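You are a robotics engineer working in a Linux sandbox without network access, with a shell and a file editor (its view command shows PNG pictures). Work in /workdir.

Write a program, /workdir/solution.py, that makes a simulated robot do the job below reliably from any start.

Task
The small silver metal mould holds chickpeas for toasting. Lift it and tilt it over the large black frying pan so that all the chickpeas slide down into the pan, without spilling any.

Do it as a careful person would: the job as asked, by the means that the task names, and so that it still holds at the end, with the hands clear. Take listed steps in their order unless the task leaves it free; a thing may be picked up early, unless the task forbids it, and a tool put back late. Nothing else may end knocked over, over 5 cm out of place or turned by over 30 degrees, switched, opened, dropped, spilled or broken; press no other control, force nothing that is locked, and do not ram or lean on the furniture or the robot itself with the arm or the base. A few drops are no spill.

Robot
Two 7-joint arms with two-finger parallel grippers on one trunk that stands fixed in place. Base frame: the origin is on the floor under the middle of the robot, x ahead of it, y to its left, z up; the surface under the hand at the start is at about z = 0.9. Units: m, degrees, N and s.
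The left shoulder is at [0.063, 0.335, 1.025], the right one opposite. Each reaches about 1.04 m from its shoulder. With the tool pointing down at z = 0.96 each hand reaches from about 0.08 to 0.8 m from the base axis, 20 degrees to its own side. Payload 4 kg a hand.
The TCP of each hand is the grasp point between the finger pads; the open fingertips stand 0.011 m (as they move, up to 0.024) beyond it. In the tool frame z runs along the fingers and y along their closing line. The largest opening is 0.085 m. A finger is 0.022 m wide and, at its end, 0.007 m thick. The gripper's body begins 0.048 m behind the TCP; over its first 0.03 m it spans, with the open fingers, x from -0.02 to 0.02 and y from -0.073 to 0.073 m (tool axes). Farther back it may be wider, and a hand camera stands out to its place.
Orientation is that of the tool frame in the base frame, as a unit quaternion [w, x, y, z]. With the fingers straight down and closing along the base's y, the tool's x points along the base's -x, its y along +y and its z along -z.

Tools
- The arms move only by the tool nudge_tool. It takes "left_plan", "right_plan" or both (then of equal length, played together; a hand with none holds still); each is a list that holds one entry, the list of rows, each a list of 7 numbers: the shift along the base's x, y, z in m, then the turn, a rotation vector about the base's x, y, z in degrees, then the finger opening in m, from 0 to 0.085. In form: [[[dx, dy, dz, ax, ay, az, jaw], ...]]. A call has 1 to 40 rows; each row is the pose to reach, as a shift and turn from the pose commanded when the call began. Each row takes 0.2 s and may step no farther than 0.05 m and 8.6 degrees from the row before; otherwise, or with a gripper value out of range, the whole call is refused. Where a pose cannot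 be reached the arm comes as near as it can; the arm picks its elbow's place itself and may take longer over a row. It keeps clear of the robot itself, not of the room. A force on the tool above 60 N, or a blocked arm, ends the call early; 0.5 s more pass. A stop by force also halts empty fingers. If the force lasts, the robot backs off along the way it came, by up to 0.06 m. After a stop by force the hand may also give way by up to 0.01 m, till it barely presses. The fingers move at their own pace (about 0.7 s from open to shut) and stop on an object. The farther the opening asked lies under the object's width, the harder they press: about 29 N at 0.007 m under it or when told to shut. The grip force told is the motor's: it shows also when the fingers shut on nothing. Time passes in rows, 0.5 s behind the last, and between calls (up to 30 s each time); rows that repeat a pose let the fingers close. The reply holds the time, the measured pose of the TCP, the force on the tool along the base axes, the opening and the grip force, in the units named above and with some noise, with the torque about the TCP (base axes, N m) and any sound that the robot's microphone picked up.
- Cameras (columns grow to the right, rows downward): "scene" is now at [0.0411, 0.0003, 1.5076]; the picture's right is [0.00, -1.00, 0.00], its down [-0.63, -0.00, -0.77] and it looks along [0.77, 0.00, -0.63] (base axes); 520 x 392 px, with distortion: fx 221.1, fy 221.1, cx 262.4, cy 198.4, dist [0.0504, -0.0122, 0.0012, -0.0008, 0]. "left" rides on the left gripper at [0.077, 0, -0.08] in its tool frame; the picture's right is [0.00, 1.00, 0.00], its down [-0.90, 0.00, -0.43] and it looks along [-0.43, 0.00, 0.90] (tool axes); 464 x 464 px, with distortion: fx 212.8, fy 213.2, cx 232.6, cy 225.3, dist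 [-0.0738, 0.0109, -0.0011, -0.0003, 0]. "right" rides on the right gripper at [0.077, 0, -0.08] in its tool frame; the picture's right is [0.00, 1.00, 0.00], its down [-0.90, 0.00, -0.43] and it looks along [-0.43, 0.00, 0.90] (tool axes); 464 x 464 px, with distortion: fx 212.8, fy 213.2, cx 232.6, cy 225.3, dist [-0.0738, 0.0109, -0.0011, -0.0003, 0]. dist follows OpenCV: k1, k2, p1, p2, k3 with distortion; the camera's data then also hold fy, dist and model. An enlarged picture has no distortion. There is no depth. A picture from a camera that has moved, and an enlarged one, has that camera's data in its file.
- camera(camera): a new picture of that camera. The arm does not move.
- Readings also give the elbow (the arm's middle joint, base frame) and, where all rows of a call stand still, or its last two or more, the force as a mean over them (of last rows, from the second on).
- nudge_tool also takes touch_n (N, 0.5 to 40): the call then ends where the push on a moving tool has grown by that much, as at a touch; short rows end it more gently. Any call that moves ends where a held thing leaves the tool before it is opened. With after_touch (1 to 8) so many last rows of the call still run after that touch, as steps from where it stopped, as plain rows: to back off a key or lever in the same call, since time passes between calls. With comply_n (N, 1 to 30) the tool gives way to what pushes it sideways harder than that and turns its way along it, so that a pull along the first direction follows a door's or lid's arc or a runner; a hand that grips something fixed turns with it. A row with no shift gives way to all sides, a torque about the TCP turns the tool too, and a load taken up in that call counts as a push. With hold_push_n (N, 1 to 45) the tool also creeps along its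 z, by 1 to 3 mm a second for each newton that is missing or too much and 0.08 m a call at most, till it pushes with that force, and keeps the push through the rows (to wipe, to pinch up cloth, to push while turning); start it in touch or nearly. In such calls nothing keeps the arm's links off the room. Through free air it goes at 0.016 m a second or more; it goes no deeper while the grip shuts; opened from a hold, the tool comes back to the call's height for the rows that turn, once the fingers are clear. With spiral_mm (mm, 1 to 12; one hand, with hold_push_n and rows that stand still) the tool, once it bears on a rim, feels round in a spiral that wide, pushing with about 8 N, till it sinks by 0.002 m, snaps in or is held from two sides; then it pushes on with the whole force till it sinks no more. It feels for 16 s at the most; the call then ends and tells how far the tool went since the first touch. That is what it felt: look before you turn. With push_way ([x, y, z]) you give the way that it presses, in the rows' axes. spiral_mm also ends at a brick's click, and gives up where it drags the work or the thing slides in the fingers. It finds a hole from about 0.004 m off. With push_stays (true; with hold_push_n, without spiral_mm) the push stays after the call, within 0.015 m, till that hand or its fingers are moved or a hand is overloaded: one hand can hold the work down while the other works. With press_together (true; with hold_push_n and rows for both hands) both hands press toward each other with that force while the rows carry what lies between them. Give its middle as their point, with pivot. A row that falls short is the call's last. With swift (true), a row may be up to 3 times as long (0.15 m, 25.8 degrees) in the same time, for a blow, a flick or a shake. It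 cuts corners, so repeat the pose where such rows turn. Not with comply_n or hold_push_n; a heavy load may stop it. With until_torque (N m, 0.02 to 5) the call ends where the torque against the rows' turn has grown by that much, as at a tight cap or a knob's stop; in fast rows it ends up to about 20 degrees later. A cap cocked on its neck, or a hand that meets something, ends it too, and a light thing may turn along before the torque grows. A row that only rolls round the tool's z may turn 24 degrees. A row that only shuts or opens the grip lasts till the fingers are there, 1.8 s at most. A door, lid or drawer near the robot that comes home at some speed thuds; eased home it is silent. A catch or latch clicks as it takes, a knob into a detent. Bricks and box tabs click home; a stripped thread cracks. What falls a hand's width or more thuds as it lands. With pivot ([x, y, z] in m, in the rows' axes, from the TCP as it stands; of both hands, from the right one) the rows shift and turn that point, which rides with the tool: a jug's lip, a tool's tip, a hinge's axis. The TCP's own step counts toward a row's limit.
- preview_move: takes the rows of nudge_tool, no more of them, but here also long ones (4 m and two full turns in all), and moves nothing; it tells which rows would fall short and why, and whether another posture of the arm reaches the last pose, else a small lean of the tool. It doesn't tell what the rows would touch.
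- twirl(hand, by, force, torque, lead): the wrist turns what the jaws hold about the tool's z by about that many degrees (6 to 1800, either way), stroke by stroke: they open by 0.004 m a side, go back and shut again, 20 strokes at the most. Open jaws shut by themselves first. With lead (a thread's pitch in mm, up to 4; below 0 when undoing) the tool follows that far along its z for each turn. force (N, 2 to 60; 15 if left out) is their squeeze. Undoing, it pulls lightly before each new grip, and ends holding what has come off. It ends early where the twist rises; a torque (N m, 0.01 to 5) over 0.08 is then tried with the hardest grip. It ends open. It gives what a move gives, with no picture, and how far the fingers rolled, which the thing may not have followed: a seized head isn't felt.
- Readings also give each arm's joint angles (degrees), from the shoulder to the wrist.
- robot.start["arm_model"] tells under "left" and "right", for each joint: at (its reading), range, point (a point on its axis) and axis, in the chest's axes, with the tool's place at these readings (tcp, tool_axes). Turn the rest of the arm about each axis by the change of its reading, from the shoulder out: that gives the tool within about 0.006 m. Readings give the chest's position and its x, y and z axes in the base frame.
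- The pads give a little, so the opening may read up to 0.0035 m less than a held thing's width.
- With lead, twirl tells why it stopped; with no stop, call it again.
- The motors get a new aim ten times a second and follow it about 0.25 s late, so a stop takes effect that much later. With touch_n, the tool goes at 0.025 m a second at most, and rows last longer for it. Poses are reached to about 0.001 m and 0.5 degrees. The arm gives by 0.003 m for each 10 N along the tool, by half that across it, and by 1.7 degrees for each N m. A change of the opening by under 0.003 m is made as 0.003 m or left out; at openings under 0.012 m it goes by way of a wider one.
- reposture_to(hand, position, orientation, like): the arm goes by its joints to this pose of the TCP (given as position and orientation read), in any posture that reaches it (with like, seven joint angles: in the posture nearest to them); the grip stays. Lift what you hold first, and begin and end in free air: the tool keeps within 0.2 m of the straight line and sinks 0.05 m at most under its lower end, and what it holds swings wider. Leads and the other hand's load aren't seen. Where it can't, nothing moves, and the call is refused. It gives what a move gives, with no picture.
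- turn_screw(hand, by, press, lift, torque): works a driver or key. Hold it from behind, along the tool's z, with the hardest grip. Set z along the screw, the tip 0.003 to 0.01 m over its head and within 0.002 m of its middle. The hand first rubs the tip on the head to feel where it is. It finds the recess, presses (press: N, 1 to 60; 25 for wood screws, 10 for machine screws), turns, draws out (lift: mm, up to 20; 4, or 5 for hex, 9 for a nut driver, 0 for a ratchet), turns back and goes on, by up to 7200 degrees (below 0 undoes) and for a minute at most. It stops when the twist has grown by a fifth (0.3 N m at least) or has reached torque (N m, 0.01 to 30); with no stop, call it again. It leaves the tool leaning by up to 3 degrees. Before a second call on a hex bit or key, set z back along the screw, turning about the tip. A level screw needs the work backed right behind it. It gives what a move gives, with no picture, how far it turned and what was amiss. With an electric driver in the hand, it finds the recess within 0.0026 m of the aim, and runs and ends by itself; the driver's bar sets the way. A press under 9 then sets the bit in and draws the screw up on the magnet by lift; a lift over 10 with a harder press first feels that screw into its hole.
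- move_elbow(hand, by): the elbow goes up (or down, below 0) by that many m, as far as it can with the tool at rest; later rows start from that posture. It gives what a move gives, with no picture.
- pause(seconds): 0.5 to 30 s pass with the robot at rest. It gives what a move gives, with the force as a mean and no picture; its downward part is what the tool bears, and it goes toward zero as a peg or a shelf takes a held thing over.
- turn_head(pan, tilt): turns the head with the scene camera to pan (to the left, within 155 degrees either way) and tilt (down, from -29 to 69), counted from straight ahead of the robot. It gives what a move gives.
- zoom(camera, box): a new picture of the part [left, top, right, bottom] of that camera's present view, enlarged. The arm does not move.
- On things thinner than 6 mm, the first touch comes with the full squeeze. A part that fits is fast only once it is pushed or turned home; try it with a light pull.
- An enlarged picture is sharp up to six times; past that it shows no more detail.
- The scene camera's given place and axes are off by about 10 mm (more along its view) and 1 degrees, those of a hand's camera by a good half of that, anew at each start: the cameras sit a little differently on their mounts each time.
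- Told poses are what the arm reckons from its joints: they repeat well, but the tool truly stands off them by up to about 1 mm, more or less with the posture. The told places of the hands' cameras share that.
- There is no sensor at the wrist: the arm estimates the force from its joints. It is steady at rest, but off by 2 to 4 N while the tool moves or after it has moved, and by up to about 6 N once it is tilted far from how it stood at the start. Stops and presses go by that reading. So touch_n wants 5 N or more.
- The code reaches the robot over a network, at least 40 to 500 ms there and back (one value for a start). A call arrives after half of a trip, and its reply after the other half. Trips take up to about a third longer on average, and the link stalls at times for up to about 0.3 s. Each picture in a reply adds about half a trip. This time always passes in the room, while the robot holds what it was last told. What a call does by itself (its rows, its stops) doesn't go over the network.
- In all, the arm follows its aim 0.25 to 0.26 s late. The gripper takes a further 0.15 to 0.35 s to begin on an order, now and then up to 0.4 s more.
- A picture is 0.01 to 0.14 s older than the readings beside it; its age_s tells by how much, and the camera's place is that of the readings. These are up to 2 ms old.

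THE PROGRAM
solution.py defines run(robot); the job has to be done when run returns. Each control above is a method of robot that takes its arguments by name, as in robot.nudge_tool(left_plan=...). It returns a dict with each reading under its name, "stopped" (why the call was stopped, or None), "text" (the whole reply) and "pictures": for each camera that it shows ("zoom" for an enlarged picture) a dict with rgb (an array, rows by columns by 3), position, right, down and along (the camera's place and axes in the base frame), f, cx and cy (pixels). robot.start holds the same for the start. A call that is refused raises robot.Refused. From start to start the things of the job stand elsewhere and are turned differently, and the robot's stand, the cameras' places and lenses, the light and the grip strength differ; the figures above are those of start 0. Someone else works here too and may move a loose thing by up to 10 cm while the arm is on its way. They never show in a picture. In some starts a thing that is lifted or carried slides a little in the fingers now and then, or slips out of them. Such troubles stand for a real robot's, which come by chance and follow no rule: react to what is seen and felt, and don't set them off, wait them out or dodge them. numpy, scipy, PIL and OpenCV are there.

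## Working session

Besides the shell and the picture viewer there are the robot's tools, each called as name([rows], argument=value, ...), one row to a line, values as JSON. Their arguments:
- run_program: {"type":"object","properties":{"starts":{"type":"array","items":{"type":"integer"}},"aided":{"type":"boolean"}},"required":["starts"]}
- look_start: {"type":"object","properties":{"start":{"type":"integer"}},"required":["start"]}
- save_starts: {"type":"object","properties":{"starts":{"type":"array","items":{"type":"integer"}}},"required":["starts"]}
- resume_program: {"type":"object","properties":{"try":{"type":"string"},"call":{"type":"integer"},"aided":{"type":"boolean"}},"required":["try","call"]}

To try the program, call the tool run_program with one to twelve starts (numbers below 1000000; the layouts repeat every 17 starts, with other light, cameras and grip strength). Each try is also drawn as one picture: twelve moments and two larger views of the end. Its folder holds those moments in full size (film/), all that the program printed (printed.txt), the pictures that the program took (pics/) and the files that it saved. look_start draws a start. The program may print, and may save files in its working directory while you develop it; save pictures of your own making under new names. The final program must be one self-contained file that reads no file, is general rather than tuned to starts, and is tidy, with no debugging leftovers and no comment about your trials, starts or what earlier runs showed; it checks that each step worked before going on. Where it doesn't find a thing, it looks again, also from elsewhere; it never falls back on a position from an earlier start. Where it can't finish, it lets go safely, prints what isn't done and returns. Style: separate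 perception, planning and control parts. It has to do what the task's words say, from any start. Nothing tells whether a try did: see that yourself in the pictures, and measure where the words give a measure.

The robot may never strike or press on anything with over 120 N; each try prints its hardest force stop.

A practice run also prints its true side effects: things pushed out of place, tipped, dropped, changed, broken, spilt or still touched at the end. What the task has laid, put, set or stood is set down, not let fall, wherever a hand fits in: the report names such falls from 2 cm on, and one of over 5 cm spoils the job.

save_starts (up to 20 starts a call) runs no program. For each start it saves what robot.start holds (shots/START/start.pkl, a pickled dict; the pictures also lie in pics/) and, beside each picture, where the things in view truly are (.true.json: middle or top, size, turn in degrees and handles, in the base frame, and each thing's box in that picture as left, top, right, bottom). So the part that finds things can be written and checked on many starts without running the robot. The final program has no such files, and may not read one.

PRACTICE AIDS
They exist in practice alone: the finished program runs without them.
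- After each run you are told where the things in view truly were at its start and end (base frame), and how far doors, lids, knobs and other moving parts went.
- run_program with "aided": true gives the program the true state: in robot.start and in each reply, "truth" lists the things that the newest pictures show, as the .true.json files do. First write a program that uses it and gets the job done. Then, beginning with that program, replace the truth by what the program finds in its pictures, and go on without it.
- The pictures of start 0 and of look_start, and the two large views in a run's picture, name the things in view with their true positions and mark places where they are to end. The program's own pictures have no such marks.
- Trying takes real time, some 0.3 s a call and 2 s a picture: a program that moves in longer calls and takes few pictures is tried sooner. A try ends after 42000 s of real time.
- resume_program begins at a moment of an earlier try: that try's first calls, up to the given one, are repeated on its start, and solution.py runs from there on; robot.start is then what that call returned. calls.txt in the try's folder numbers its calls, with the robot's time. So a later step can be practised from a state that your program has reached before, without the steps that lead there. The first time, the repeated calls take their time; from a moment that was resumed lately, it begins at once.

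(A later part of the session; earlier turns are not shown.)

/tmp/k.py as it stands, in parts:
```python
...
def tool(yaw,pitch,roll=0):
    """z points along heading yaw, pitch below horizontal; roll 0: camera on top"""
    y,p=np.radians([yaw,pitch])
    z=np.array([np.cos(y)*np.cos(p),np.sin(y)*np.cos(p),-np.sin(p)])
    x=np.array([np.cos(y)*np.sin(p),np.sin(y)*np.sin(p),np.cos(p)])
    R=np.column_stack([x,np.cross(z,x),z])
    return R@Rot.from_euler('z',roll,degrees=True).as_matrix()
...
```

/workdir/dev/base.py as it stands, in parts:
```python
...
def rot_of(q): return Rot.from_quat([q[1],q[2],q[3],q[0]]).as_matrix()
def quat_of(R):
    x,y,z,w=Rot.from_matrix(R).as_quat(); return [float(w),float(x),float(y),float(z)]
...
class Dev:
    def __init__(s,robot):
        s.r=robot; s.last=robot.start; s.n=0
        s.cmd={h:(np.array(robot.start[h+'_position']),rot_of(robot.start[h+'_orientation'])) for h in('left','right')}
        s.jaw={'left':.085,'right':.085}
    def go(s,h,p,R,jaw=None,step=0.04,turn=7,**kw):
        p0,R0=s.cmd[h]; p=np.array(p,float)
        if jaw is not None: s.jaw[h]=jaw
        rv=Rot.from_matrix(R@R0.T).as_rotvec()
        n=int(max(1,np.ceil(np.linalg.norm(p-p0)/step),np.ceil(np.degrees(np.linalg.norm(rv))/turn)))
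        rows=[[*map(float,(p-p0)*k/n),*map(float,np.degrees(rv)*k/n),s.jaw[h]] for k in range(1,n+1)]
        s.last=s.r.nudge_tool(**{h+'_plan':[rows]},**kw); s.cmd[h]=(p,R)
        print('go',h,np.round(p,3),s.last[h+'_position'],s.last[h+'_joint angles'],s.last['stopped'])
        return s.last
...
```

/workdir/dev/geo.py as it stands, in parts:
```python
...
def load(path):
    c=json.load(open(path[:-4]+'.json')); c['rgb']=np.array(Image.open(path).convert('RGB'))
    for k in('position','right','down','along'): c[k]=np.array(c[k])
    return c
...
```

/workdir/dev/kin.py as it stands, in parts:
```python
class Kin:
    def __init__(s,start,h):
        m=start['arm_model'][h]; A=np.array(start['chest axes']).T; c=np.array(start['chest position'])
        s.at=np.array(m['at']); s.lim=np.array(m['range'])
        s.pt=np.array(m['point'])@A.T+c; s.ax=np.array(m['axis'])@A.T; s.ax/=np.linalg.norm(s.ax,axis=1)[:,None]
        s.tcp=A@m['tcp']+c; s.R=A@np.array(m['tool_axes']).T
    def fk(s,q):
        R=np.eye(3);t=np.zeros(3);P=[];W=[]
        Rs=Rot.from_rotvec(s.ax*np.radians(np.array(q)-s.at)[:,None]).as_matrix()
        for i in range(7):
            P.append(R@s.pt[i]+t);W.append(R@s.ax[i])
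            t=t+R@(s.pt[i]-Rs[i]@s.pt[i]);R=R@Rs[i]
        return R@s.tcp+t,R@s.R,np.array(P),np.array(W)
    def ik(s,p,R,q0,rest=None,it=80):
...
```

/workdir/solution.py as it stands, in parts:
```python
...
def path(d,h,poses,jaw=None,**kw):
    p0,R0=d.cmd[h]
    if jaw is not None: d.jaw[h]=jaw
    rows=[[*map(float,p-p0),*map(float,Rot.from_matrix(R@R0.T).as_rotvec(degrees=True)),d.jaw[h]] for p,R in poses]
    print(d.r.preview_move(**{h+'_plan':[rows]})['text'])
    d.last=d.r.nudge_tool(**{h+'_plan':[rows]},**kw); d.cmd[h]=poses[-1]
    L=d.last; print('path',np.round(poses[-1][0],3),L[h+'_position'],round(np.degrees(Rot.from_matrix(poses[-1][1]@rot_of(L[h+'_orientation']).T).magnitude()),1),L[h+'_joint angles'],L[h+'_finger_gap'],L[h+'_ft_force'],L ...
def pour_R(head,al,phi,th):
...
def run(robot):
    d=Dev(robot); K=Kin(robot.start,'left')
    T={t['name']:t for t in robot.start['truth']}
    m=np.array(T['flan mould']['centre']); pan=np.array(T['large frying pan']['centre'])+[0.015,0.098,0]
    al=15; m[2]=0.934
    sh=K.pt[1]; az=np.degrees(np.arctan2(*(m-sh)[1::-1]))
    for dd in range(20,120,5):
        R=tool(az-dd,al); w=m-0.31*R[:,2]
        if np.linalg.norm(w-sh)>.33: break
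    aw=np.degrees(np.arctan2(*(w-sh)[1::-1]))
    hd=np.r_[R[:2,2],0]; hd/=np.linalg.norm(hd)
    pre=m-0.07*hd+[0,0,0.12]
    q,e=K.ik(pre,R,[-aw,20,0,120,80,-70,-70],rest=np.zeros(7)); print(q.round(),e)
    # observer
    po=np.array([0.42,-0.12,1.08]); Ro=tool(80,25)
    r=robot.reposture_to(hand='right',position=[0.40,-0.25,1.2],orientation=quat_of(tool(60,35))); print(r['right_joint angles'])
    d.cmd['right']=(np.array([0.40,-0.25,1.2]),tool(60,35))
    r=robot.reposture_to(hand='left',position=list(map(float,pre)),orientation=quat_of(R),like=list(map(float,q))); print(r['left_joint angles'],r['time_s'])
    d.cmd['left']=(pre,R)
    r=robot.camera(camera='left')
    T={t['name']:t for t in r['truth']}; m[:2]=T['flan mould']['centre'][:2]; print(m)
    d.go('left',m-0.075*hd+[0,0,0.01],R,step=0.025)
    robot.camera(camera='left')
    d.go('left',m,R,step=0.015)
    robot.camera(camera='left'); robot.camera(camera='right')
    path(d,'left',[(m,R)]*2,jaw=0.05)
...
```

View /tmp/a.png

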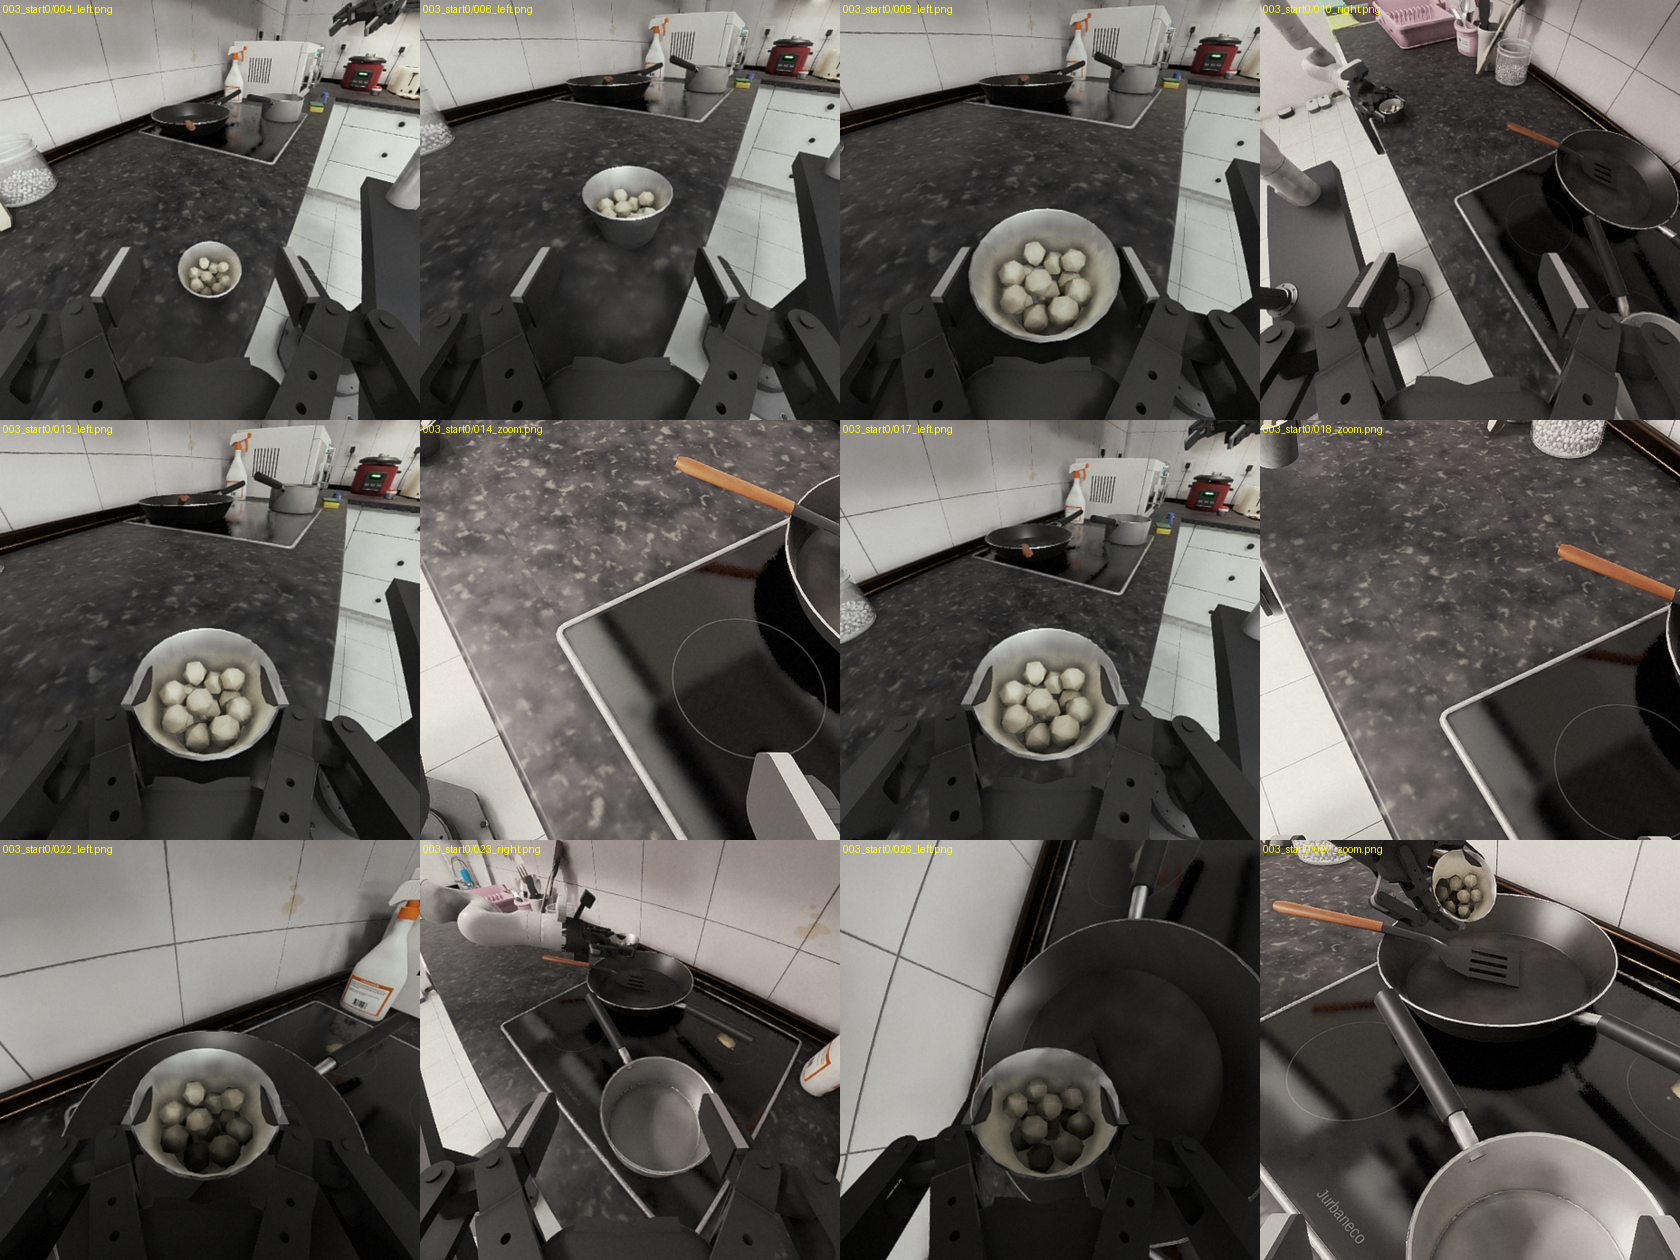

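View /tmp/b.png

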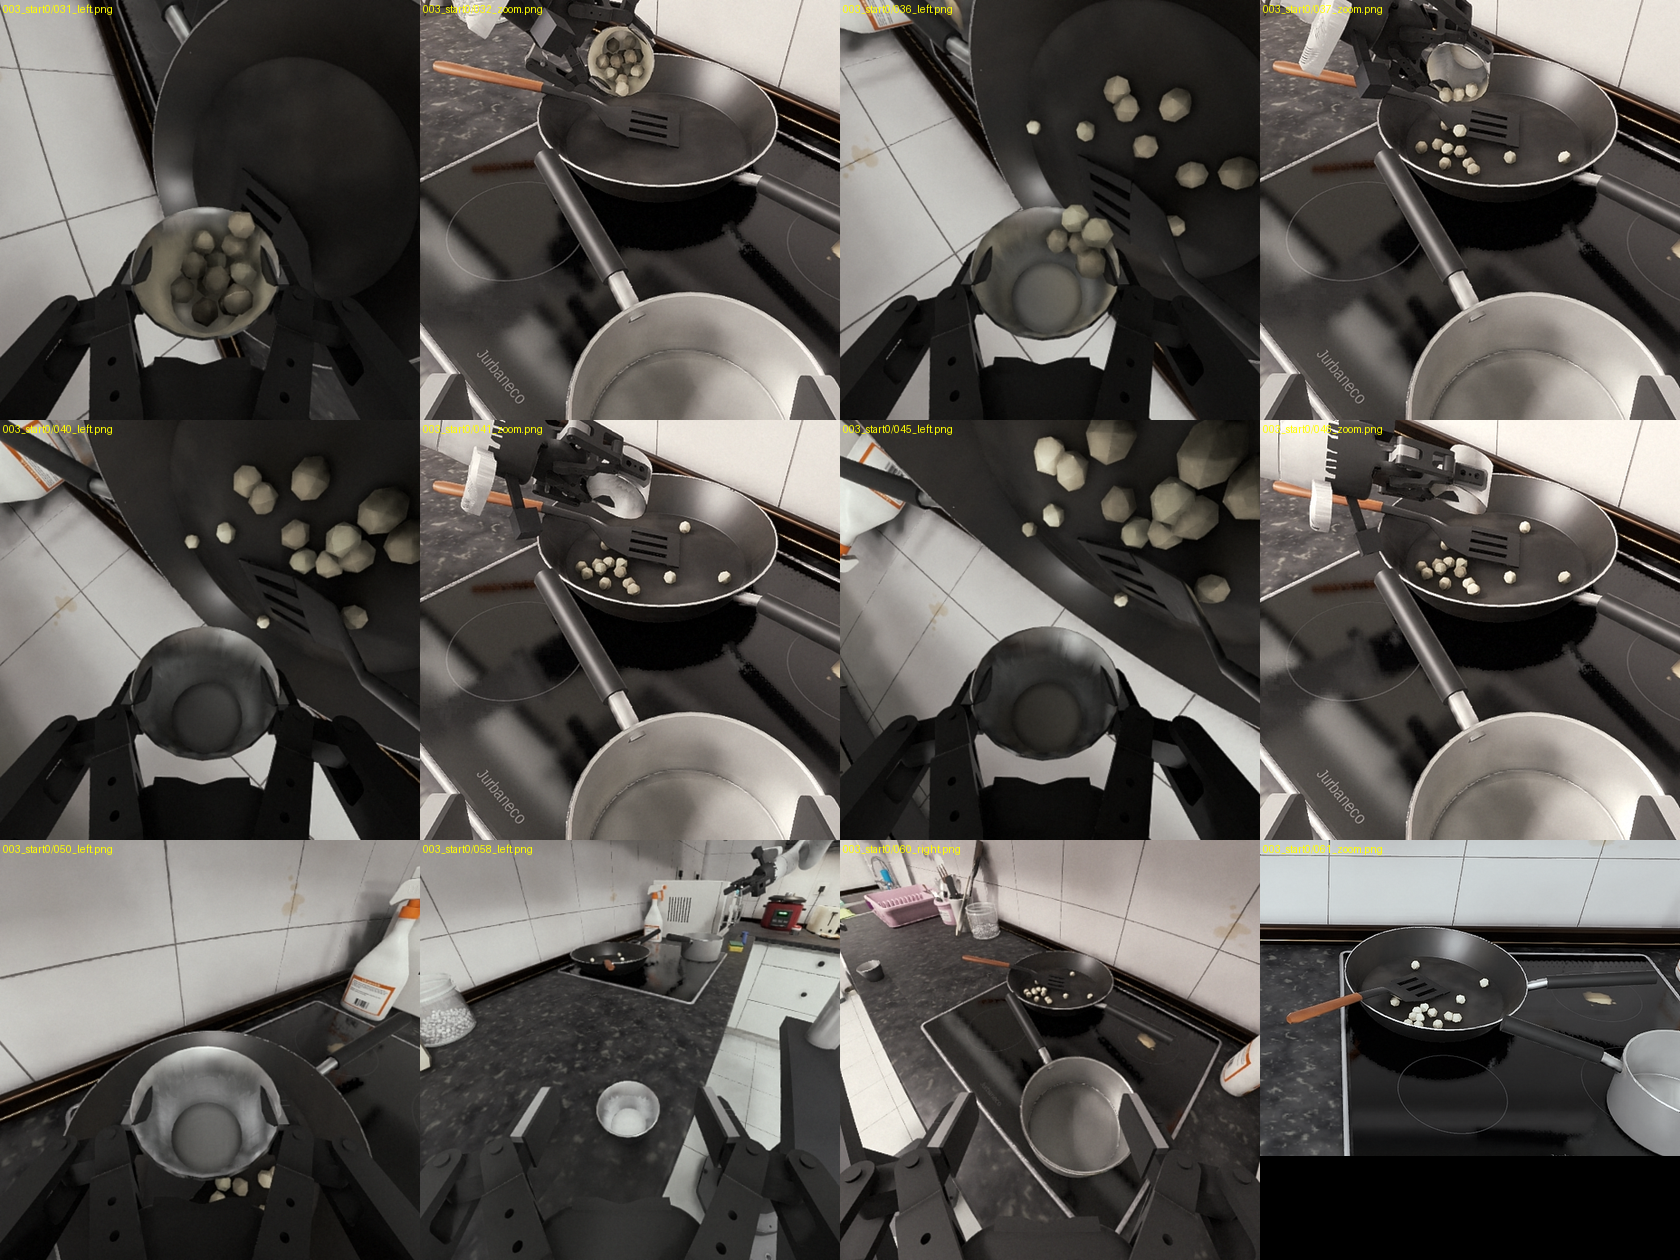

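```bash
cd /workdir; cat dev/base.py dev/kin.py > /tmp/k.py; cat >> /tmp/k.py <<'EOF'
st=pickle.load(open('/workdir/shots/0/start.pkl','rb'))
K=Kin(st,'left'); np.set_printoptions(precision=3,suppress=True,linewidth=170)
sh=K.pt[1]
def track(q,a,b,n=15):
    rv=Rot.from_matrix(b[1]@a[1].T).as_rotvec(); Q=[];E=0
    for t in np.linspace(0,1,n+1)[1:]:
        q,e=K.ik(a[0]+t*(b[0]-a[0]),Rot.from_rotvec(rv*t).as_matrix()@a[1],q,it=8); Q.append(q);E=max(E,e)
    return q,np.array(Q),E
S=(sh+[.42,0,.17],tool(-45,40)); q0,e=K.ik(*S,[-30,20,0,100,120,-70,-70],rest=np.zeros(7)); print(q0.round(),e)
qa=K.at.copy(); qa[0]=-45
print(np.array([K.fk(qa+(q0-qa)*t)[0] for t in np.linspace(0,1,9)]))
for m in [(.452,.338),(.481,.423),(.481,.52),(.38,.45),(.33,.142),(.3,.2),(.33,.05),(.396,.364),(.492,-.028),(.42,-.1),(.756,.235),(.85,.2),(.61,.135)]:
    m=np.array([*m,.934]); az=np.degrees(np.arctan2(*(m-sh)[1::-1]))
    for d in range(15,120,5):
        R=tool(az-d,15); w=m-0.31*R[:,2]
        if np.linalg.norm(w-sh)>.33: break
    h=az-d; hd=tool(h,0)[:,2]; rim=m+[0,0,.015]
    L=[S]+[(rim-0.15*tool(h,45)[:,2],tool(h,45,r)) for r in(-45,45)]+[(m-.06*hd+[0,0,.06],R),(m-.075*hd,R),(m,R),(m+[0,0,.12],R),(np.array([.77,-.21,1.05]),tool(-37,15))]
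    q=q0;al=[];Es=[]
    for a,b in zip(L,L[1:]):
        q,Q,E=track(q,a,b); al.append(Q);Es.append(E)
    al=np.vstack(al); print(m[:2],round(h),'min',al.min(0).round(),'max',al.max(0).round(),'end',q.round(),round(max(Es),4))
EOF
python3 /tmp/k.py
```

```text
[-34.  -0.   0. 100. 129. -76. -90.] 7.592171355737158e-10
[[0.301 0.549 1.207]
 [0.325 0.675 1.222]
 [0.362 0.77  1.286]
 [0.426 0.804 1.371]
 [0.51  0.768 1.433]
 [0.587 0.672 1.442]
 [0.622 0.545 1.388]
 [0.589 0.422 1.292]
 [0.483 0.335 1.195]]
[0.452 0.338] -60 min [-57.   0. -19.  71.  -1. -87. -97.] max [ 37.  50.  10. 128. 138. -16.   0.] end [ 37.  50.   0.  71.  -1. -16.   0.] 0.0
[0.481 0.423] -43 min [ -64.   -0.  -18.   71.   -4.  -86. -102.] max [ 36.  50.  14. 131. 134. -16.   5.] end [ 36.  50.  -2.  71.  -4. -16.   5.] 0.0
[0.481 0.52 ] -26 min [ -70.   -0.  -16.   71.   -7.  -85. -106.] max [ 35.  51.  19. 135. 131. -16.  11.] end [ 35.  51.  -5.  71.  -7. -16.  11.] 0.0
[0.38 0.45] -45 min [-72.  -1. -16.  71.  -4. -96. -90.] max [ 36.  50.  22. 139. 141. -16.   5.] end [ 36.  50.  -2.  71.  -4. -16.   5.] 0.0
[0.33  0.142] -101 min [-35.   0. -23.  71.   4. -87. -92.] max [ 39.  50.   4. 126. 145. -16.  -4.] end [ 39.  50.   4.  71.   4. -16.  -7.] 0.0
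[0.3 0.2] -105 min [-41.   0. -21.  71.   4. -94. -89.] max [ 40.  50.   5. 125. 151. -16.   4.] end [ 40.  50.   5.  71.   4. -16.  -8.] 0.0
[0.33 0.05] -107 min [ -33.   -0.  -30.   71.    3.  -81. -102.] max [ 39.  50.   3. 124. 143. -16.  -5.] end [ 39.  50.   3.  71.   3. -16.  -5.] 0.0
[0.396 0.364] -60 min [-62.  -0. -17.  71.  -1. -93. -90.] max [ 37.  50.  14. 133. 142. -16.   0.] end [ 37.  50.   0.  71.  -1. -16.   0.] 0.0
[ 0.492 -0.028] -70 min [ -33.   -1.  -45.   71.   -5.  -74. -132.] max [ 35.  51.  -1. 133. 131. -16.   8.] end [ 35.  51.  -4.  71.  -5. -16.   7.] 0.0
[ 0.42 -0.1 ] -81 min [ -33.   -3.  -55.   71.   -7.  -74. -133.] max [ 35.  54.  -2. 133. 133. -16.  13.] end [ 35.  51.  -5.  71.  -7. -16.  10.] 0.0
[0.756 0.235] -23 min [ -54.    0.  -87.   69.  127.  -72. -163.] max [  9.  88.  -1. 123. 168.  46. -71.] end [  9.  74. -79.  69. 143.  40. -78.] 0.0
[0.85 0.2 ] -25 min [ -43.    1.  -78.   69.  128.  -71. -172.] max [ 11.  83.   4. 104. 170.  36. -87.] end [ 11.  68. -68.  69. 141.  35. -89.] 0.0
[0.61  0.135] -45 min [ -33.   -0.  -33.   71.   -8.  -73. -137.] max [ 34.  51.  -1. 135. 129. -16.  11.] end [ 34.  51.  -6.  71.  -8. -16.  11.] 0.0
```

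```bash
cd /workdir; sed -i 's/for d in range(15,120,5)/for d in range(25,120,5)/; s/(rim-0.15\*tool(h,45)\[:,2\],tool(h,45,r)) for r in(-45,45)/(rim-0.18*tool(h,32)[:,2],tool(h,30,r)) for r in(-40,40)/; s/S=(sh+\[.42,0,.17\],tool(-45,40))/S=(sh+[.42,0,.13],tool(-45,25))/' /tmp/k.py; python3 /tmp/k.py
```

```text
[-42.   4.   0. 116. 111. -76. -63.] 2.2541713905590817e-10
[[0.301 0.549 1.207]
 [0.322 0.667 1.2  ]
 [0.353 0.762 1.23 ]
 [0.408 0.809 1.277]
 [0.483 0.797 1.311]
 [0.557 0.724 1.31 ]
 [0.597 0.604 1.269]
 [0.574 0.464 1.207]
 [0.483 0.335 1.155]]
[0.452 0.338] -60 min [-65.   5. -21.  71.  -2. -95. -75.] max [ 37.  50.  12. 128. 134. -16.   2.] end [ 37.  50.  -1.  71.  -2. -16.   2.] 0.0
[0.481 0.423] -43 min [-69.   5. -19.  71.  -4. -92. -77.] max [ 36.  50.  16. 131. 128. -16.   6.] end [ 36.  50.  -3.  71.  -4. -16.   6.] 0.0
[0.481 0.52 ] -26 min [-74.   5. -17.  71.  -7. -89. -79.] max [ 35.  51.  22. 135. 123. -16.  11.] end [ 35.  51.  -6.  71.  -7. -16.  11.] 0.0
[0.38 0.45] -45 min [ -82.    5.  -20.   71.   -6. -103.  -67.] max [ 35.  51.  22. 139. 138. -16.  10.] end [ 35.  51.  -5.  71.  -6. -16.  10.] 0.0
[0.33  0.142] -101 min [-47.   5. -27.  71.   2. -96. -74.] max [ 39.  50.   3. 126. 144. -16.   0.] end [ 39.  50.   3.  71.   2. -16.  -4.] 0.0
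[0.3 0.2] -105 min [ -52.    6.  -26.   71.    2. -103.  -69.] max [ 39.  50.   3. 124. 152. -16.   4.] end [ 39.  50.   3.  71.   2. -16.  -4.] 0.0
[0.33 0.05] -107 min [-42.   5. -30.  71.   3. -89. -81.] max [ 39.  50.   3. 124. 140. -16.  -5.] end [ 39.  50.   3.  71.   3. -16.  -5.] 0.0
[0.396 0.364] -60 min [ -72.    5.  -21.   71.   -3. -101.  -69.] max [ 36.  50.  15. 133. 140. -16.   6.] end [ 36.  50.  -2.  71.  -3. -16.   4.] 0.0
[ 0.492 -0.028] -70 min [-41.   4. -31.  71.  -0. -74. -89.] max [ 38.  50.   1. 133. 112. -16.   3.] end [ 38.  50.   1.  71.  -0. -16.  -0.] 0.0
[ 0.42 -0.1 ] -81 min [-41.   3. -37.  71.  -0. -75. -89.] max [ 37.  50.   0. 133. 113. -16.   5.] end [ 37.  50.   0.  71.  -0. -16.   0.] 0.0
[0.756 0.235] -33 min [-41.   5. -18.  71.   1. -73. -96.] max [ 38.  50.   2. 118. 110. -16.  -2.] end [ 38.  50.   2.  71.   1. -16.  -2.] 0.0
[0.85 0.2 ] -35 min [ -41.    6.  -23.   71.    5.  -72. -107.] max [ 40.  58.   5. 116. 109. -16.  -9.] end [ 40.  50.   5.  71.   5. -16.  -9.] 0.0
[0.61  0.135] -45 min [-42.   4. -22.  71.  -3. -74. -88.] max [ 36.  50.  -1. 135. 110. -16.   5.] end [ 36.  50.  -2.  71.  -3. -16.   4.] 0.0
```

```bash
cd /workdir; cat dev/base.py dev/kin.py > solution.py; cat >> solution.py <<'EOF'
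class A:
    def __init__(s,robot):
        s.r=robot; s.last=robot.start; s.jaw={'left':.085,'right':.085}; s.log=[]; s.T={}
    def pose(s,h='left'): return np.array(s.last[h+'_position']),rot_of(s.last[h+'_orientation'])
    def rows(s,h,poses):
        p0,R0=s.pose(h)
        return [[*map(float,p-p0),*map(float,Rot.from_matrix(R@R0.T).as_rotvec(degrees=True)),s.jaw[h]] for p,R in poses]
    def path(s,poses,h='left',**kw):
        L=s.last=s.r.nudge_tool(**{h+'_plan':[s.rows(h,poses)]},**kw)
        print(' path',L['time_s'],np.round(poses[-1][0],3),L[h+'_position'],round(np.degrees(Rot.from_matrix(poses[-1][1]@rot_of(L[h+'_orientation']).T).magnitude()),1),L[h+'_joint angles'],L[h+'_finger_gap'],L[h+'_ft_force'],L['stopped'],[l for l in L['text'].split('\n') if 'sound' in l or 'hear' in l])
    def go(s,p,R,step=.035,turn=6,**kw):
        p0,R0=s.pose(); rv=Rot.from_matrix(R@R0.T).as_rotvec()
        n=int(max(2,np.ceil(np.linalg.norm(p-p0)/step),np.ceil(np.degrees(np.linalg.norm(rv))/turn)))
        s.path([(p0+(p-p0)*t,Rot.from_rotvec(rv*t).as_matrix()@R0) for t in np.linspace(0,1,n+1)[1:]],**kw)
    def pic(s,label,cam='left',box=None):
        r=s.r.camera(camera=cam) if box is None else s.r.zoom(camera=cam,box=[int(v) for v in box])
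        pic=r['pictures'][cam if box is None else 'zoom']
        T={t['name']:t for t in r['truth']}; s.T.update(T)
        s.log.append(dict(label=label,cam=cam,pic=pic,pose=s.pose(),truth={k:v for k,v in s.T.items() if 'moves' not in v}))
        m=T.get('flan mould'); p=T.get('large frying pan')
        if m:
            P,R=s.pose(); print(label,'mould',m['centre'],m['yaw'],m['tilt'],'in tool',np.round(R.T@(np.array(m['centre'])-P),3),'pan',p and p['centre'])
        return pic
    def mould(s): return np.array([*s.T['flan mould']['centre'][:2],.934])
    def pan(s): return np.array(s.T['large frying pan']['centre'])+[0.015,0.098,0]
def pix(c,P):
    Q=np.array([c['right'],c['down'],c['along']])@(P-c['position']); return np.array([c['cx'],c['cy']])+c['f']*Q[:2]/Q[2]
def box(c,P,h):
    H,W=c['rgb'].shape[:2]; hw=np.array([h,h*H/W]); u=np.clip(pix(c,P),hw,[W,H]-hw); return [*(u-hw),*(u+hw)]
def job(a,robot):
    K=Kin(robot.start,'left'); sh=K.pt[1]
    plans={}
    for h,side in(('left',1),('right',-1)):
        p,R=a.pose(h); c=np.array([.06,.33*side,0]); az=np.degrees(np.arctan2(*(p-c)[1::-1])); ps=[]
        for t in np.linspace(0,1,15)[1:]:
            M=Rot.from_euler('z',(side*45-az)*t,degrees=True).as_matrix(); ps.append((c+M@(p-c),M@R))
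        plans[h+'_plan']=[a.rows(h,ps)]
    a.last=robot.nudge_tool(**plans); print(a.last['left_joint angles'],a.last['right_joint angles'],a.last['right_position'])
    a.last=robot.turn_head(pan=0,tilt=42)
    c=a.pic('survey','scene')
    a.pic('survey_mould','scene',box(c,a.mould(),45)); a.pic('survey_pan','scene',box(c,a.pan(),70))
    S=(sh+[.42,0,.13],tool(-45,25)); q0,e=K.ik(*S,[-42,4,0,116,111,-76,-63],rest=np.zeros(7))
    a.last=robot.reposture_to(hand='left',position=list(map(float,S[0])),orientation=quat_of(S[1]),like=list(map(float,q0))); print(a.last['time_s'],a.last['left_joint angles'])
    a.pic('stage')
    for attempt in range(4):
        m=a.mould(); az=np.degrees(np.arctan2(*(m-sh)[1::-1]))
        for d in range(25,120,5):
            R=tool(az-d,15); w=m-0.31*R[:,2]
            if np.linalg.norm(w-sh)>.33: break
        h=az-d; hd=tool(h,0)[:,2]; rim=m+[0,0,.015]
        moved=False
        for lab,p,Rr in [('lookA',rim-0.18*tool(h,32)[:,2],tool(h,30,-40)),('lookB',rim-0.18*tool(h,32)[:,2],tool(h,30,40)),('hover',m-.075*hd+[0,0,.06],R),('front',m-.075*hd,R),('around',m,R)]:
            a.go(p,Rr,**({'step':.015} if lab in('front','around') else {})); a.pic(lab)
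            if np.linalg.norm(a.mould()-m)>.004:
                print('MOVED at',lab,a.mould()-m); moved=True
                if lab in('front','around'): a.go(m-.075*hd,R); a.go(m-.075*hd+[0,0,.1],R)
                break
        if not moved: break
    a.jaw['left']=.05; a.path([(m,R)]*2); a.pic('gripped')
    a.go(m+[0,0,.12],R,step=.02); a.pic('lifted')
    if a.last['left_finger_gap']<.055: return
    pan=a.pan(); aim=pan+[-.035,-.02,0]; hp=np.degrees(np.arctan2(*(aim-sh)[1::-1])); hd2=tool(hp,0)[:,2]
    a.go(np.r_[(pan-.2*hd2)[:2],1.10],tool(hp,15),step=.03,turn=4); a.pic('before_pan')
    if a.last['left_finger_gap']<.055: return
    pan=a.pan(); aim=pan+[-.035,-.02,0]
    D=np.linalg.norm((aim-sh)[:2])
    for be in range(40,10,-1):
        if np.hypot(D-.31*np.cos(np.radians(be)),1.02+.31*np.sin(np.radians(be))-sh[2])<.712: break
    print('D',D,'beta',be)
    sb,cb=np.sin(np.radians(be)),np.cos(np.radians(be)); al=np.radians(15)
    rho=lambda th:np.degrees(np.arccos(np.clip((np.cos(np.radians(th))-sb*np.sin(al))/(cb*np.cos(al)),-1,1)))
    z=0.957+0.015+max(0.073*cb-.048*sb,.027-.096*sb-.085*cb*np.cos(np.radians(rho(120)))); print('z',z,'rho',rho(120))
    P=np.r_[aim[:2],z]
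    a.go(np.r_[aim[:2],1.055],tool(hp,15),step=.03); a.pic('above_pan')
    a.go(np.r_[aim[:2],1.04],tool(hp,be,35),turn=4); a.pic('half_tilt'); a.pic('half_tilt_scene','scene',box(c,a.pan(),70))
    a.go(P,tool(hp,be,rho(70)),turn=4)
    a.go(P,tool(hp,be,rho(120)),turn=2.5); a.path([a.pose()]*4)
    a.pic('tilted'); a.pic('tilted_scene','scene',box(c,a.pan(),70))
    a.go(np.r_[aim[:2],1.04],tool(hp,be,35))
    a.go(np.r_[aim[:2],1.055],tool(hp,15)); a.pic('after')
    if a.last['left_finger_gap']<.055: return
    a.go(m+[0,0,.12],R); a.pic('back')
    a.go(m+[0,0,.012],R,step=.025); a.go(m-[0,0,.008],R,step=.004,touch_n=6)
    a.jaw['left']=.085; a.path([a.pose()]*2)
    a.go(m-.075*hd+[0,0,.003],R,step=.02); a.go(rim-0.18*tool(h,32)[:,2],tool(h,30)); a.pic('released')
    a.pic('end_pan','scene',box(c,a.pan(),70))
def run(robot):
    a=A(robot)
    try: job(a,robot)
    finally: pickle.dump(a.log,open('log.pkl','wb'))
EOF
```

```text
(no output)
```

run_program(starts=[1,2,3,4,5,6,7,8,9,10,13,14], aided=true)

```text
start 1: the program ran to its end; ended at 74 s after 45 calls; force stops 0; side effects: none; picture: runs/004_start1/film.png
truly, at the start (base frame, m): flan mould middle [0.481, 0.423, 0.924], turned 116.0 degrees; large frying pan middle [0.787, -0.233, 0.951], turned -98.0 degrees; oven function knob middle [0.362, -0.173, 0.8], turned to 0.0 degrees (shut 0.0, open 180.0); oven temperature knob middle [0.362, -0.243, 0.8], turned to 0.0 degrees (shut 0.0, open 275.0); saucepan middle [0.551, -0.352, 0.967], turned 75.0 degrees
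truly, at the end (base frame, m): flan mould middle [0.481, 0.422, 0.924], turned 115.0 degrees; large frying pan middle [0.787, -0.233, 0.951], turned -98.0 degrees; dishwasher eco button middle [0.338, 0.519, 0.783], slid to -0.0 (shut 0.0, open 0.002); dishwasher power button middle [0.338, 0.563, 0.783], slid to -0.0 (shut 0.0, open 0.002); dishwasher auto button middle [0.338, 0.487, 0.783], slid to -0.0 (shut 0.0, open 0.002); dishwasher intensive button middle [0.338, 0.455, 0.783], slid to -0.0 (shut 0.0, open 0.002); dishwasher quick button middle [0.338, 0.423, 0.783], slid to -0.0 (shut 0.0, open 0.002); sponge middle [0.41, -0.7, 0.916]; microwave door middle [0.528, -0.884, 1.051], turned to 0.0 degrees (shut 0.0, open 100.0); saucepan middle [0.551, -0.352, 0.967], turned 75.0 degrees; dishwasher delay button middle [0.338, 0.226, 0.783], slid to -0.0 (shut 0.0, open 0.002); front right ring knob middle [0.362, -0.53, 0.8], turned to 0.0 degrees (shut 0.0, open 240.0); dishwasher half load button middle [0.338, 0.189, 0.783], slid to -0.0 (shut 0.0, open 0.002); back right ring knob middle [0.362, -0.461, 0.8], turned to 0.0 degrees (shut 0.0, open 240.0)
truly, parts that move: oven function knob turns from 0 (shut) to 180 (open) degrees: 0 at the start, 0 to 0 on the way, 0 at the end; oven temperature knob turns from 0 (shut) to 275 (open) degrees: 0 at the start, 0 to 0 on the way, 0 at the end; microwave door turns from 0 (shut) to 100 (open) degrees: 0 at the start, 0 to 0 on the way, 0 at the end; front right ring knob turns from 0 (shut) to 240 (open) degrees: 0 at the start, 0 to 0 on the way, 0 at the end; back right ring knob turns from 0 (shut) to 240 (open) degrees: 0 at the start, 0 to 0 on the way, 0 at the end; tongs arm turns from 0 (shut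) to 18 (open) degrees: 0.2 at the start, 0.2 to 0.2 on the way, 0.2 at the end; dishwasher quick button slides from 0 (shut) to 2 (open) mm: -0 at the start, -0 to -0 on the way, -0 at the end; dishwasher delay button slides from 0 (shut) to 2 (open) mm: -0 at the start, -0 to -0 on the way, -0 at the end
.15, 1.032] 112.0 39 in tool [-0.009  0.001  0.004] pan [0.787, -0.233, 0.951]
half_tilt_scene mould [0.768, -0.15, 1.032] 112.0 39 in tool [-0.009  0.001  0.004] pan [0.787, -0.233, 0.951]
 path 45.4 [ 0.767 -0.155  0.997] [0.7668, -0.1551, 0.9975] 0.2 [27.7, 51.1, -15.6, 58.0, 26.3, 23.2, 59.5] 0.0732 [-1.9, 0.9, 2.7] None []
 path 52.4 [ 0.767 -0.155  0.997] [0.767, -0.1548, 0.9968] 0.2 [21.4, 53.8, -31.7, 57.7, 49.6, 27.6, 123.8] 0.0732 [-1.6, 1.2, 1.2] None []
 path 53.8 [ 0.767 -0.155  0.997] [0.7668, -0.155, 0.9971] 0.0 [21.4, 53.8, -31.7, 57.7, 49.5, 27.6, 123.8] 0.0732 [-1.5, 1.3, 1.2] None []
tilted mould [0.776, -0.156, 1.001] 172.0 120 in tool [-0.009  0.     0.004] pan [0.787, -0.233, 0.951]
tilted_scene mould [0.776, -0.156, 1.001] 172.0 120 in tool [-0.009  0.     0.004] pan [0.787, -0.233, 0.951]
 path 58.8 [ 0.767 -0.155  1.04 ] [0.7679, -0.1544, 1.0404] 0.3 [29.6, 48.8, -10.8, 53.7, 13.8, 28.3, 27.9] 0.0732 [-1.8, 0.3, 0.3] None []
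 path 61.1 [ 0.767 -0.155  1.055] [0.7668, -0.1548, 1.0556] 0.2 [31.2, 46.1, -5.3, 79.3, -3.3, -20.1, 6.8] 0.0732 [-0.9, 1.3, 1.5] None []
after mould [0.767, -0.156, 1.046] 124.0 0 in tool [-0.009  0.001  0.003] pan [0.787, -0.233, 0.951]
 path 65.7 [0.481 0.423 1.054] [0.48, 0.4221, 1.0536] 0.4 [-62.1, 27.4, -8.1, 120.8, 106.4, -78.3, -33.3] 0.0732 [-1.9, 1.1, 1.5] None []
back mould [0.481, 0.421, 1.044] 116.0 1 in tool [-0.009  0.     0.004] pan [0.787, -0.233, 0.951]
 path 67.5 [0.481 0.423 0.946] [0.4815, 0.4229, 0.945] 0.2 [-60.5, 43.5, -6.4, 123.7, 102.9, -73.1, -14.0] 0.0732 [-1.1, 1.2, 3.3] None []
 path 69.2 [0.481 0.423 0.926] [0.4806, 0.4227, 0.9337] 0.2 [-60.6, 45.4, -6.4, 123.8, 102.6, -72.7, -11.9] 0.0732 [-1.5, 1.1, 4.1] stopped in row 5 (left hand): the force on the tool changed by as much as was asked; the commanded pose now lies on the row's line, as far along as the tool got []
 path 70.6 [0.481 0.423 0.934] [0.4807, 0.4232, 0.9337] 0.4 [-60.5, 45.5, -6.3, 123.2, 103.2, -72.9, -12.4] 0.0853 [-1.7, 1.4, 2.9] None []
 path 72.0 [0.426 0.474 0.937] [0.426, 0.4741, 0.9374] 0.4 [-68.5, 44.9, -1.8, 120.5, 113.3, -78.9, -14.6] 0.0853 [-0.8, 0.0, 0.5] None []
 path 73.6 [0.369 0.527 1.044] [0.3696, 0.5266, 1.0441] 0.3 [-69.8, 23.1, 5.0, 109.6, 128.1, -88.5, -40.2] 0.0853 [-2.0, -0.4, 0.5] None []
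released mould [0.481, 0.422, 0.924] 115.0 0 in tool [-0.028  0.     0.192] pan [0.787, -0.233, 0.951]
end_pan mould [0.481, 0.422, 0.924] 115.0 0 in tool [-0.028  0.     0.192] pan [0.787, -0.233, 0.951]

start 2: the program ran to its end; ended at 76 s after 45 calls; force stops 0; side effects: none; picture: runs/004_start2/film.png
truly, at the start (base frame, m): flan mould middle [0.526, 0.39, 0.924], turned -162.0 degrees; large frying pan middle [0.787, -0.283, 0.951], turned -98.0 degrees; oven function knob middle [0.362, -0.223, 0.8], turned to 0.0 degrees (shut 0.0, open 180.0); dishwasher delay button middle [0.338, 0.176, 0.783], slid to -0.0 (shut 0.0, open 0.002); dishwasher half load button middle [0.338, 0.139, 0.783], slid to -0.0 (shut 0.0, open 0.002); oven temperature knob middle [0.362, -0.293, 0.8], turned to 0.0 degrees (shut 0.0, open 275.0)
truly, at the end (base frame, m): flan mould middle [0.526, 0.391, 0.924], turned -157.0 degrees; large frying pan middle [0.787, -0.283, 0.951], turned -98.0 degrees; dishwasher eco button middle [0.338, 0.469, 0.783], slid to -0.0 (shut 0.0, open 0.002); dishwasher power button middle [0.338, 0.513, 0.783], slid to -0.0 (shut 0.0, open 0.002); dishwasher auto button middle [0.338, 0.437, 0.783], slid to -0.0 (shut 0.0, open 0.002); dishwasher intensive button middle [0.338, 0.405, 0.783], slid to -0.0 (shut 0.0, open 0.002); dishwasher quick button middle [0.338, 0.373, 0.783], slid to -0.0 (shut 0.0, open 0.002); sponge middle [0.41, -0.75, 0.916]; saucepan middle [0.551, -0.402, 0.967], turned 75.0 degrees; front right ring knob middle [0.362, -0.58, 0.8], turned to 0.0 degrees (shut 0.0, open 240.0); dishwasher delay button middle [0.338, 0.176, 0.783], slid to -0.0 (shut 0.0, open 0.002); back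 right ring knob middle [0.362, -0.511, 0.8], turned to 0.0 degrees (shut 0.0, open 240.0); tongs arm middle [0.826, 0.439, 0.996], turned to 0.2 degrees (shut 0.0, open 18.0); microwave door middle [0.528, -0.934, 1.051], turned to 0.0 degrees (shut 0.0, open 100.0); back left ring knob middle [0.362, -0.442, 0.8], turned to 0.0 degrees (shut 0.0, open 240.0); nylon scraper middle [0.841, 0.509, 1.011], turned 73.0 degrees
truly, parts that move: oven function knob turns from 0 (shut) to 180 (open) degrees: 0 at the start, 0 to 0 on the way, 0 at the end; dishwasher delay button slides from 0 (shut) to 2 (open) mm: -0 at the start, -0 to -0 on the way, -0 at the end; dishwasher half load button slides from 0 (shut) to 2 (open) mm: -0 at the start, -0 to -0 on the way, -0 at the end; oven temperature knob turns from 0 (shut) to 275 (open) degrees: 0 at the start, 0 to 0 on the way, 0 at the end; front right ring knob turns from 0 (shut) to 240 (open) degrees: 0 at the start, 0 to 0 on the way, 0 at the end; back right ring knob turns from 0 (shut) to 240 (open) degrees: 0 at the start, 0 to 0 on the way, 0 at the end; dishwasher power button slides from 0 (shut) to 2 (open) mm: -0 at the start, -0 to -0 on the way, -0 at the end; microwave door turns from 0 (shut) to 100 (open) degrees: 0 at the start, 0 to 0 on the way, 0 at the end
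 -0.206, 1.042] -175.0 45 in tool [ 0.003 -0.001 -0.001] pan [0.787, -0.283, 0.951]
half_tilt_scene mould [0.768, -0.206, 1.042] -175.0 45 in tool [ 0.003 -0.001 -0.001] pan [0.787, -0.283, 0.951]
 path 47.3 [ 0.767 -0.205  0.997] [0.7657, -0.2063, 0.9968] 0.1 [31.3, 55.9, -16.3, 48.2, 23.9, 28.0, 63.4] 0.0591 [0.3, 1.1, 0.6] None []
 path 54.3 [ 0.767 -0.205  0.997] [0.7679, -0.2046, 0.9972] 0.2 [26.4, 58.3, -31.6, 47.1, 44.3, 32.0, 131.7] 0.0591 [-0.6, 1.4, 1.0] None []
 path 55.7 [ 0.768 -0.205  0.997] [0.768, -0.2044, 0.9975] 0.1 [26.4, 58.3, -31.5, 47.2, 44.3, 32.0, 131.6] 0.0591 [-0.4, 1.6, 1.3] None []
tilted mould [0.766, -0.204, 0.996] 89.0 127 in tool [ 0.002  0.    -0.   ] pan [0.787, -0.283, 0.951]
tilted_scene mould [0.766, -0.204, 0.996] 89.0 127 in tool [ 0.002  0.    -0.   ] pan [0.787, -0.283, 0.951]
 path 60.5 [ 0.767 -0.205  1.04 ] [0.7664, -0.2049, 1.0399] 0.3 [33.5, 53.6, -10.4, 43.9, 13.4, 33.0, 29.0] 0.0591 [-0.5, 0.9, 0.0] None []
 path 62.9 [ 0.767 -0.205  1.055] [0.7678, -0.2043, 1.0547] 0.4 [34.1, 49.6, -4.8, 71.8, -2.1, -16.3, 5.3] 0.0573 [-0.8, 0.2, 0.4] None []
after mould [0.769, -0.205, 1.062] -157.0 9 in tool [ 0.007 -0.    -0.001] pan [0.787, -0.283, 0.951]
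 path 67.4 [0.526 0.39  1.054] [0.5258, 0.3891, 1.0545] 0.5 [-52.1, 24.9, -7.1, 124.8, 94.0, -70.9, -31.9] 0.0559 [-1.5, 0.4, -0.2] None []
back mould [0.527, 0.389, 1.064] -158.0 9 in tool [ 0.009 -0.001 -0.002] pan [0.787, -0.283, 0.951]
 path 69.4 [0.526 0.39  0.946] [0.5253, 0.39, 0.9451] 0.4 [-51.1, 43.1, -5.6, 127.7, 88.4, -71.0, -9.6] 0.0559 [-0.7, 1.3, 0.3] None []
 path 71.3 [0.526 0.39  0.926] [0.5262, 0.3899, 0.9298] 0.4 [-50.9, 45.4, -5.6, 128.0, 87.0, -70.6, -6.7] 0.0559 [0.2, 1.9, 1.2] stopped in row 5 (left hand): the force on the tool changed by as much as was asked; the commanded pose now lies on the row's line, as far along as the tool got []
 path 72.7 [0.526 0.39  0.93 ] [0.5261, 0.3899, 0.9297] 0.1 [-50.9, 45.4, -5.6, 127.9, 87.0, -70.6, -6.7] 0.0851 [0.0, 1.6, 0.8] None []
 path 74.1 [0.467 0.436 0.937] [0.4666, 0.436, 0.9372] 0.1 [-60.4, 43.9, -1.1, 127.7, 100.0, -75.6, -8.6] 0.0851 [0.2, 0.5, -0.1] None []
 path 75.6 [0.406 0.484 1.044] [0.4062, 0.4845, 1.0442] 0.2 [-62.2, 17.9, 6.4, 118.3, 120.5, -80.3, -41.9] 0.0851 [-0.3, 1.0, 0.6] None []
released mould [0.526, 0.391, 0.924] -157.0 0 in tool [-0.029 -0.     0.192] pan [0.787, -0.283, 0.951]
end_pan mould [0.526, 0.391, 0.924] -157.0 0 in tool [-0.029 -0.     0.192] pan [0.787, -0.283, 0.951]

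start 3: the program ran to its end; ended at 77 s after 45 calls; force stops 0; side effects: none; picture: runs/004_start3/film.png
truly, at the start (base frame, m): flan mould middle [0.44, 0.217, 0.924], turned -99.0 degrees; large frying pan middle [0.837, -0.283, 0.951], turned -98.0 degrees; oven function knob middle [0.412, -0.223, 0.8], turned to 0.0 degrees (shut 0.0, open 180.0); dishwasher half load button middle [0.388, 0.139, 0.783], slid to -0.0 (shut 0.0, open 0.002); dishwasher delay button middle [0.388, 0.176, 0.783], slid to -0.0 (shut 0.0, open 0.002); dishwasher start button middle [0.388, 0.041, 0.783], slid to -0.0 (shut 0.0, open 0.002); oven temperature knob middle [0.412, -0.293, 0.8], turned to 0.0 degrees (shut 0.0, open 275.0)
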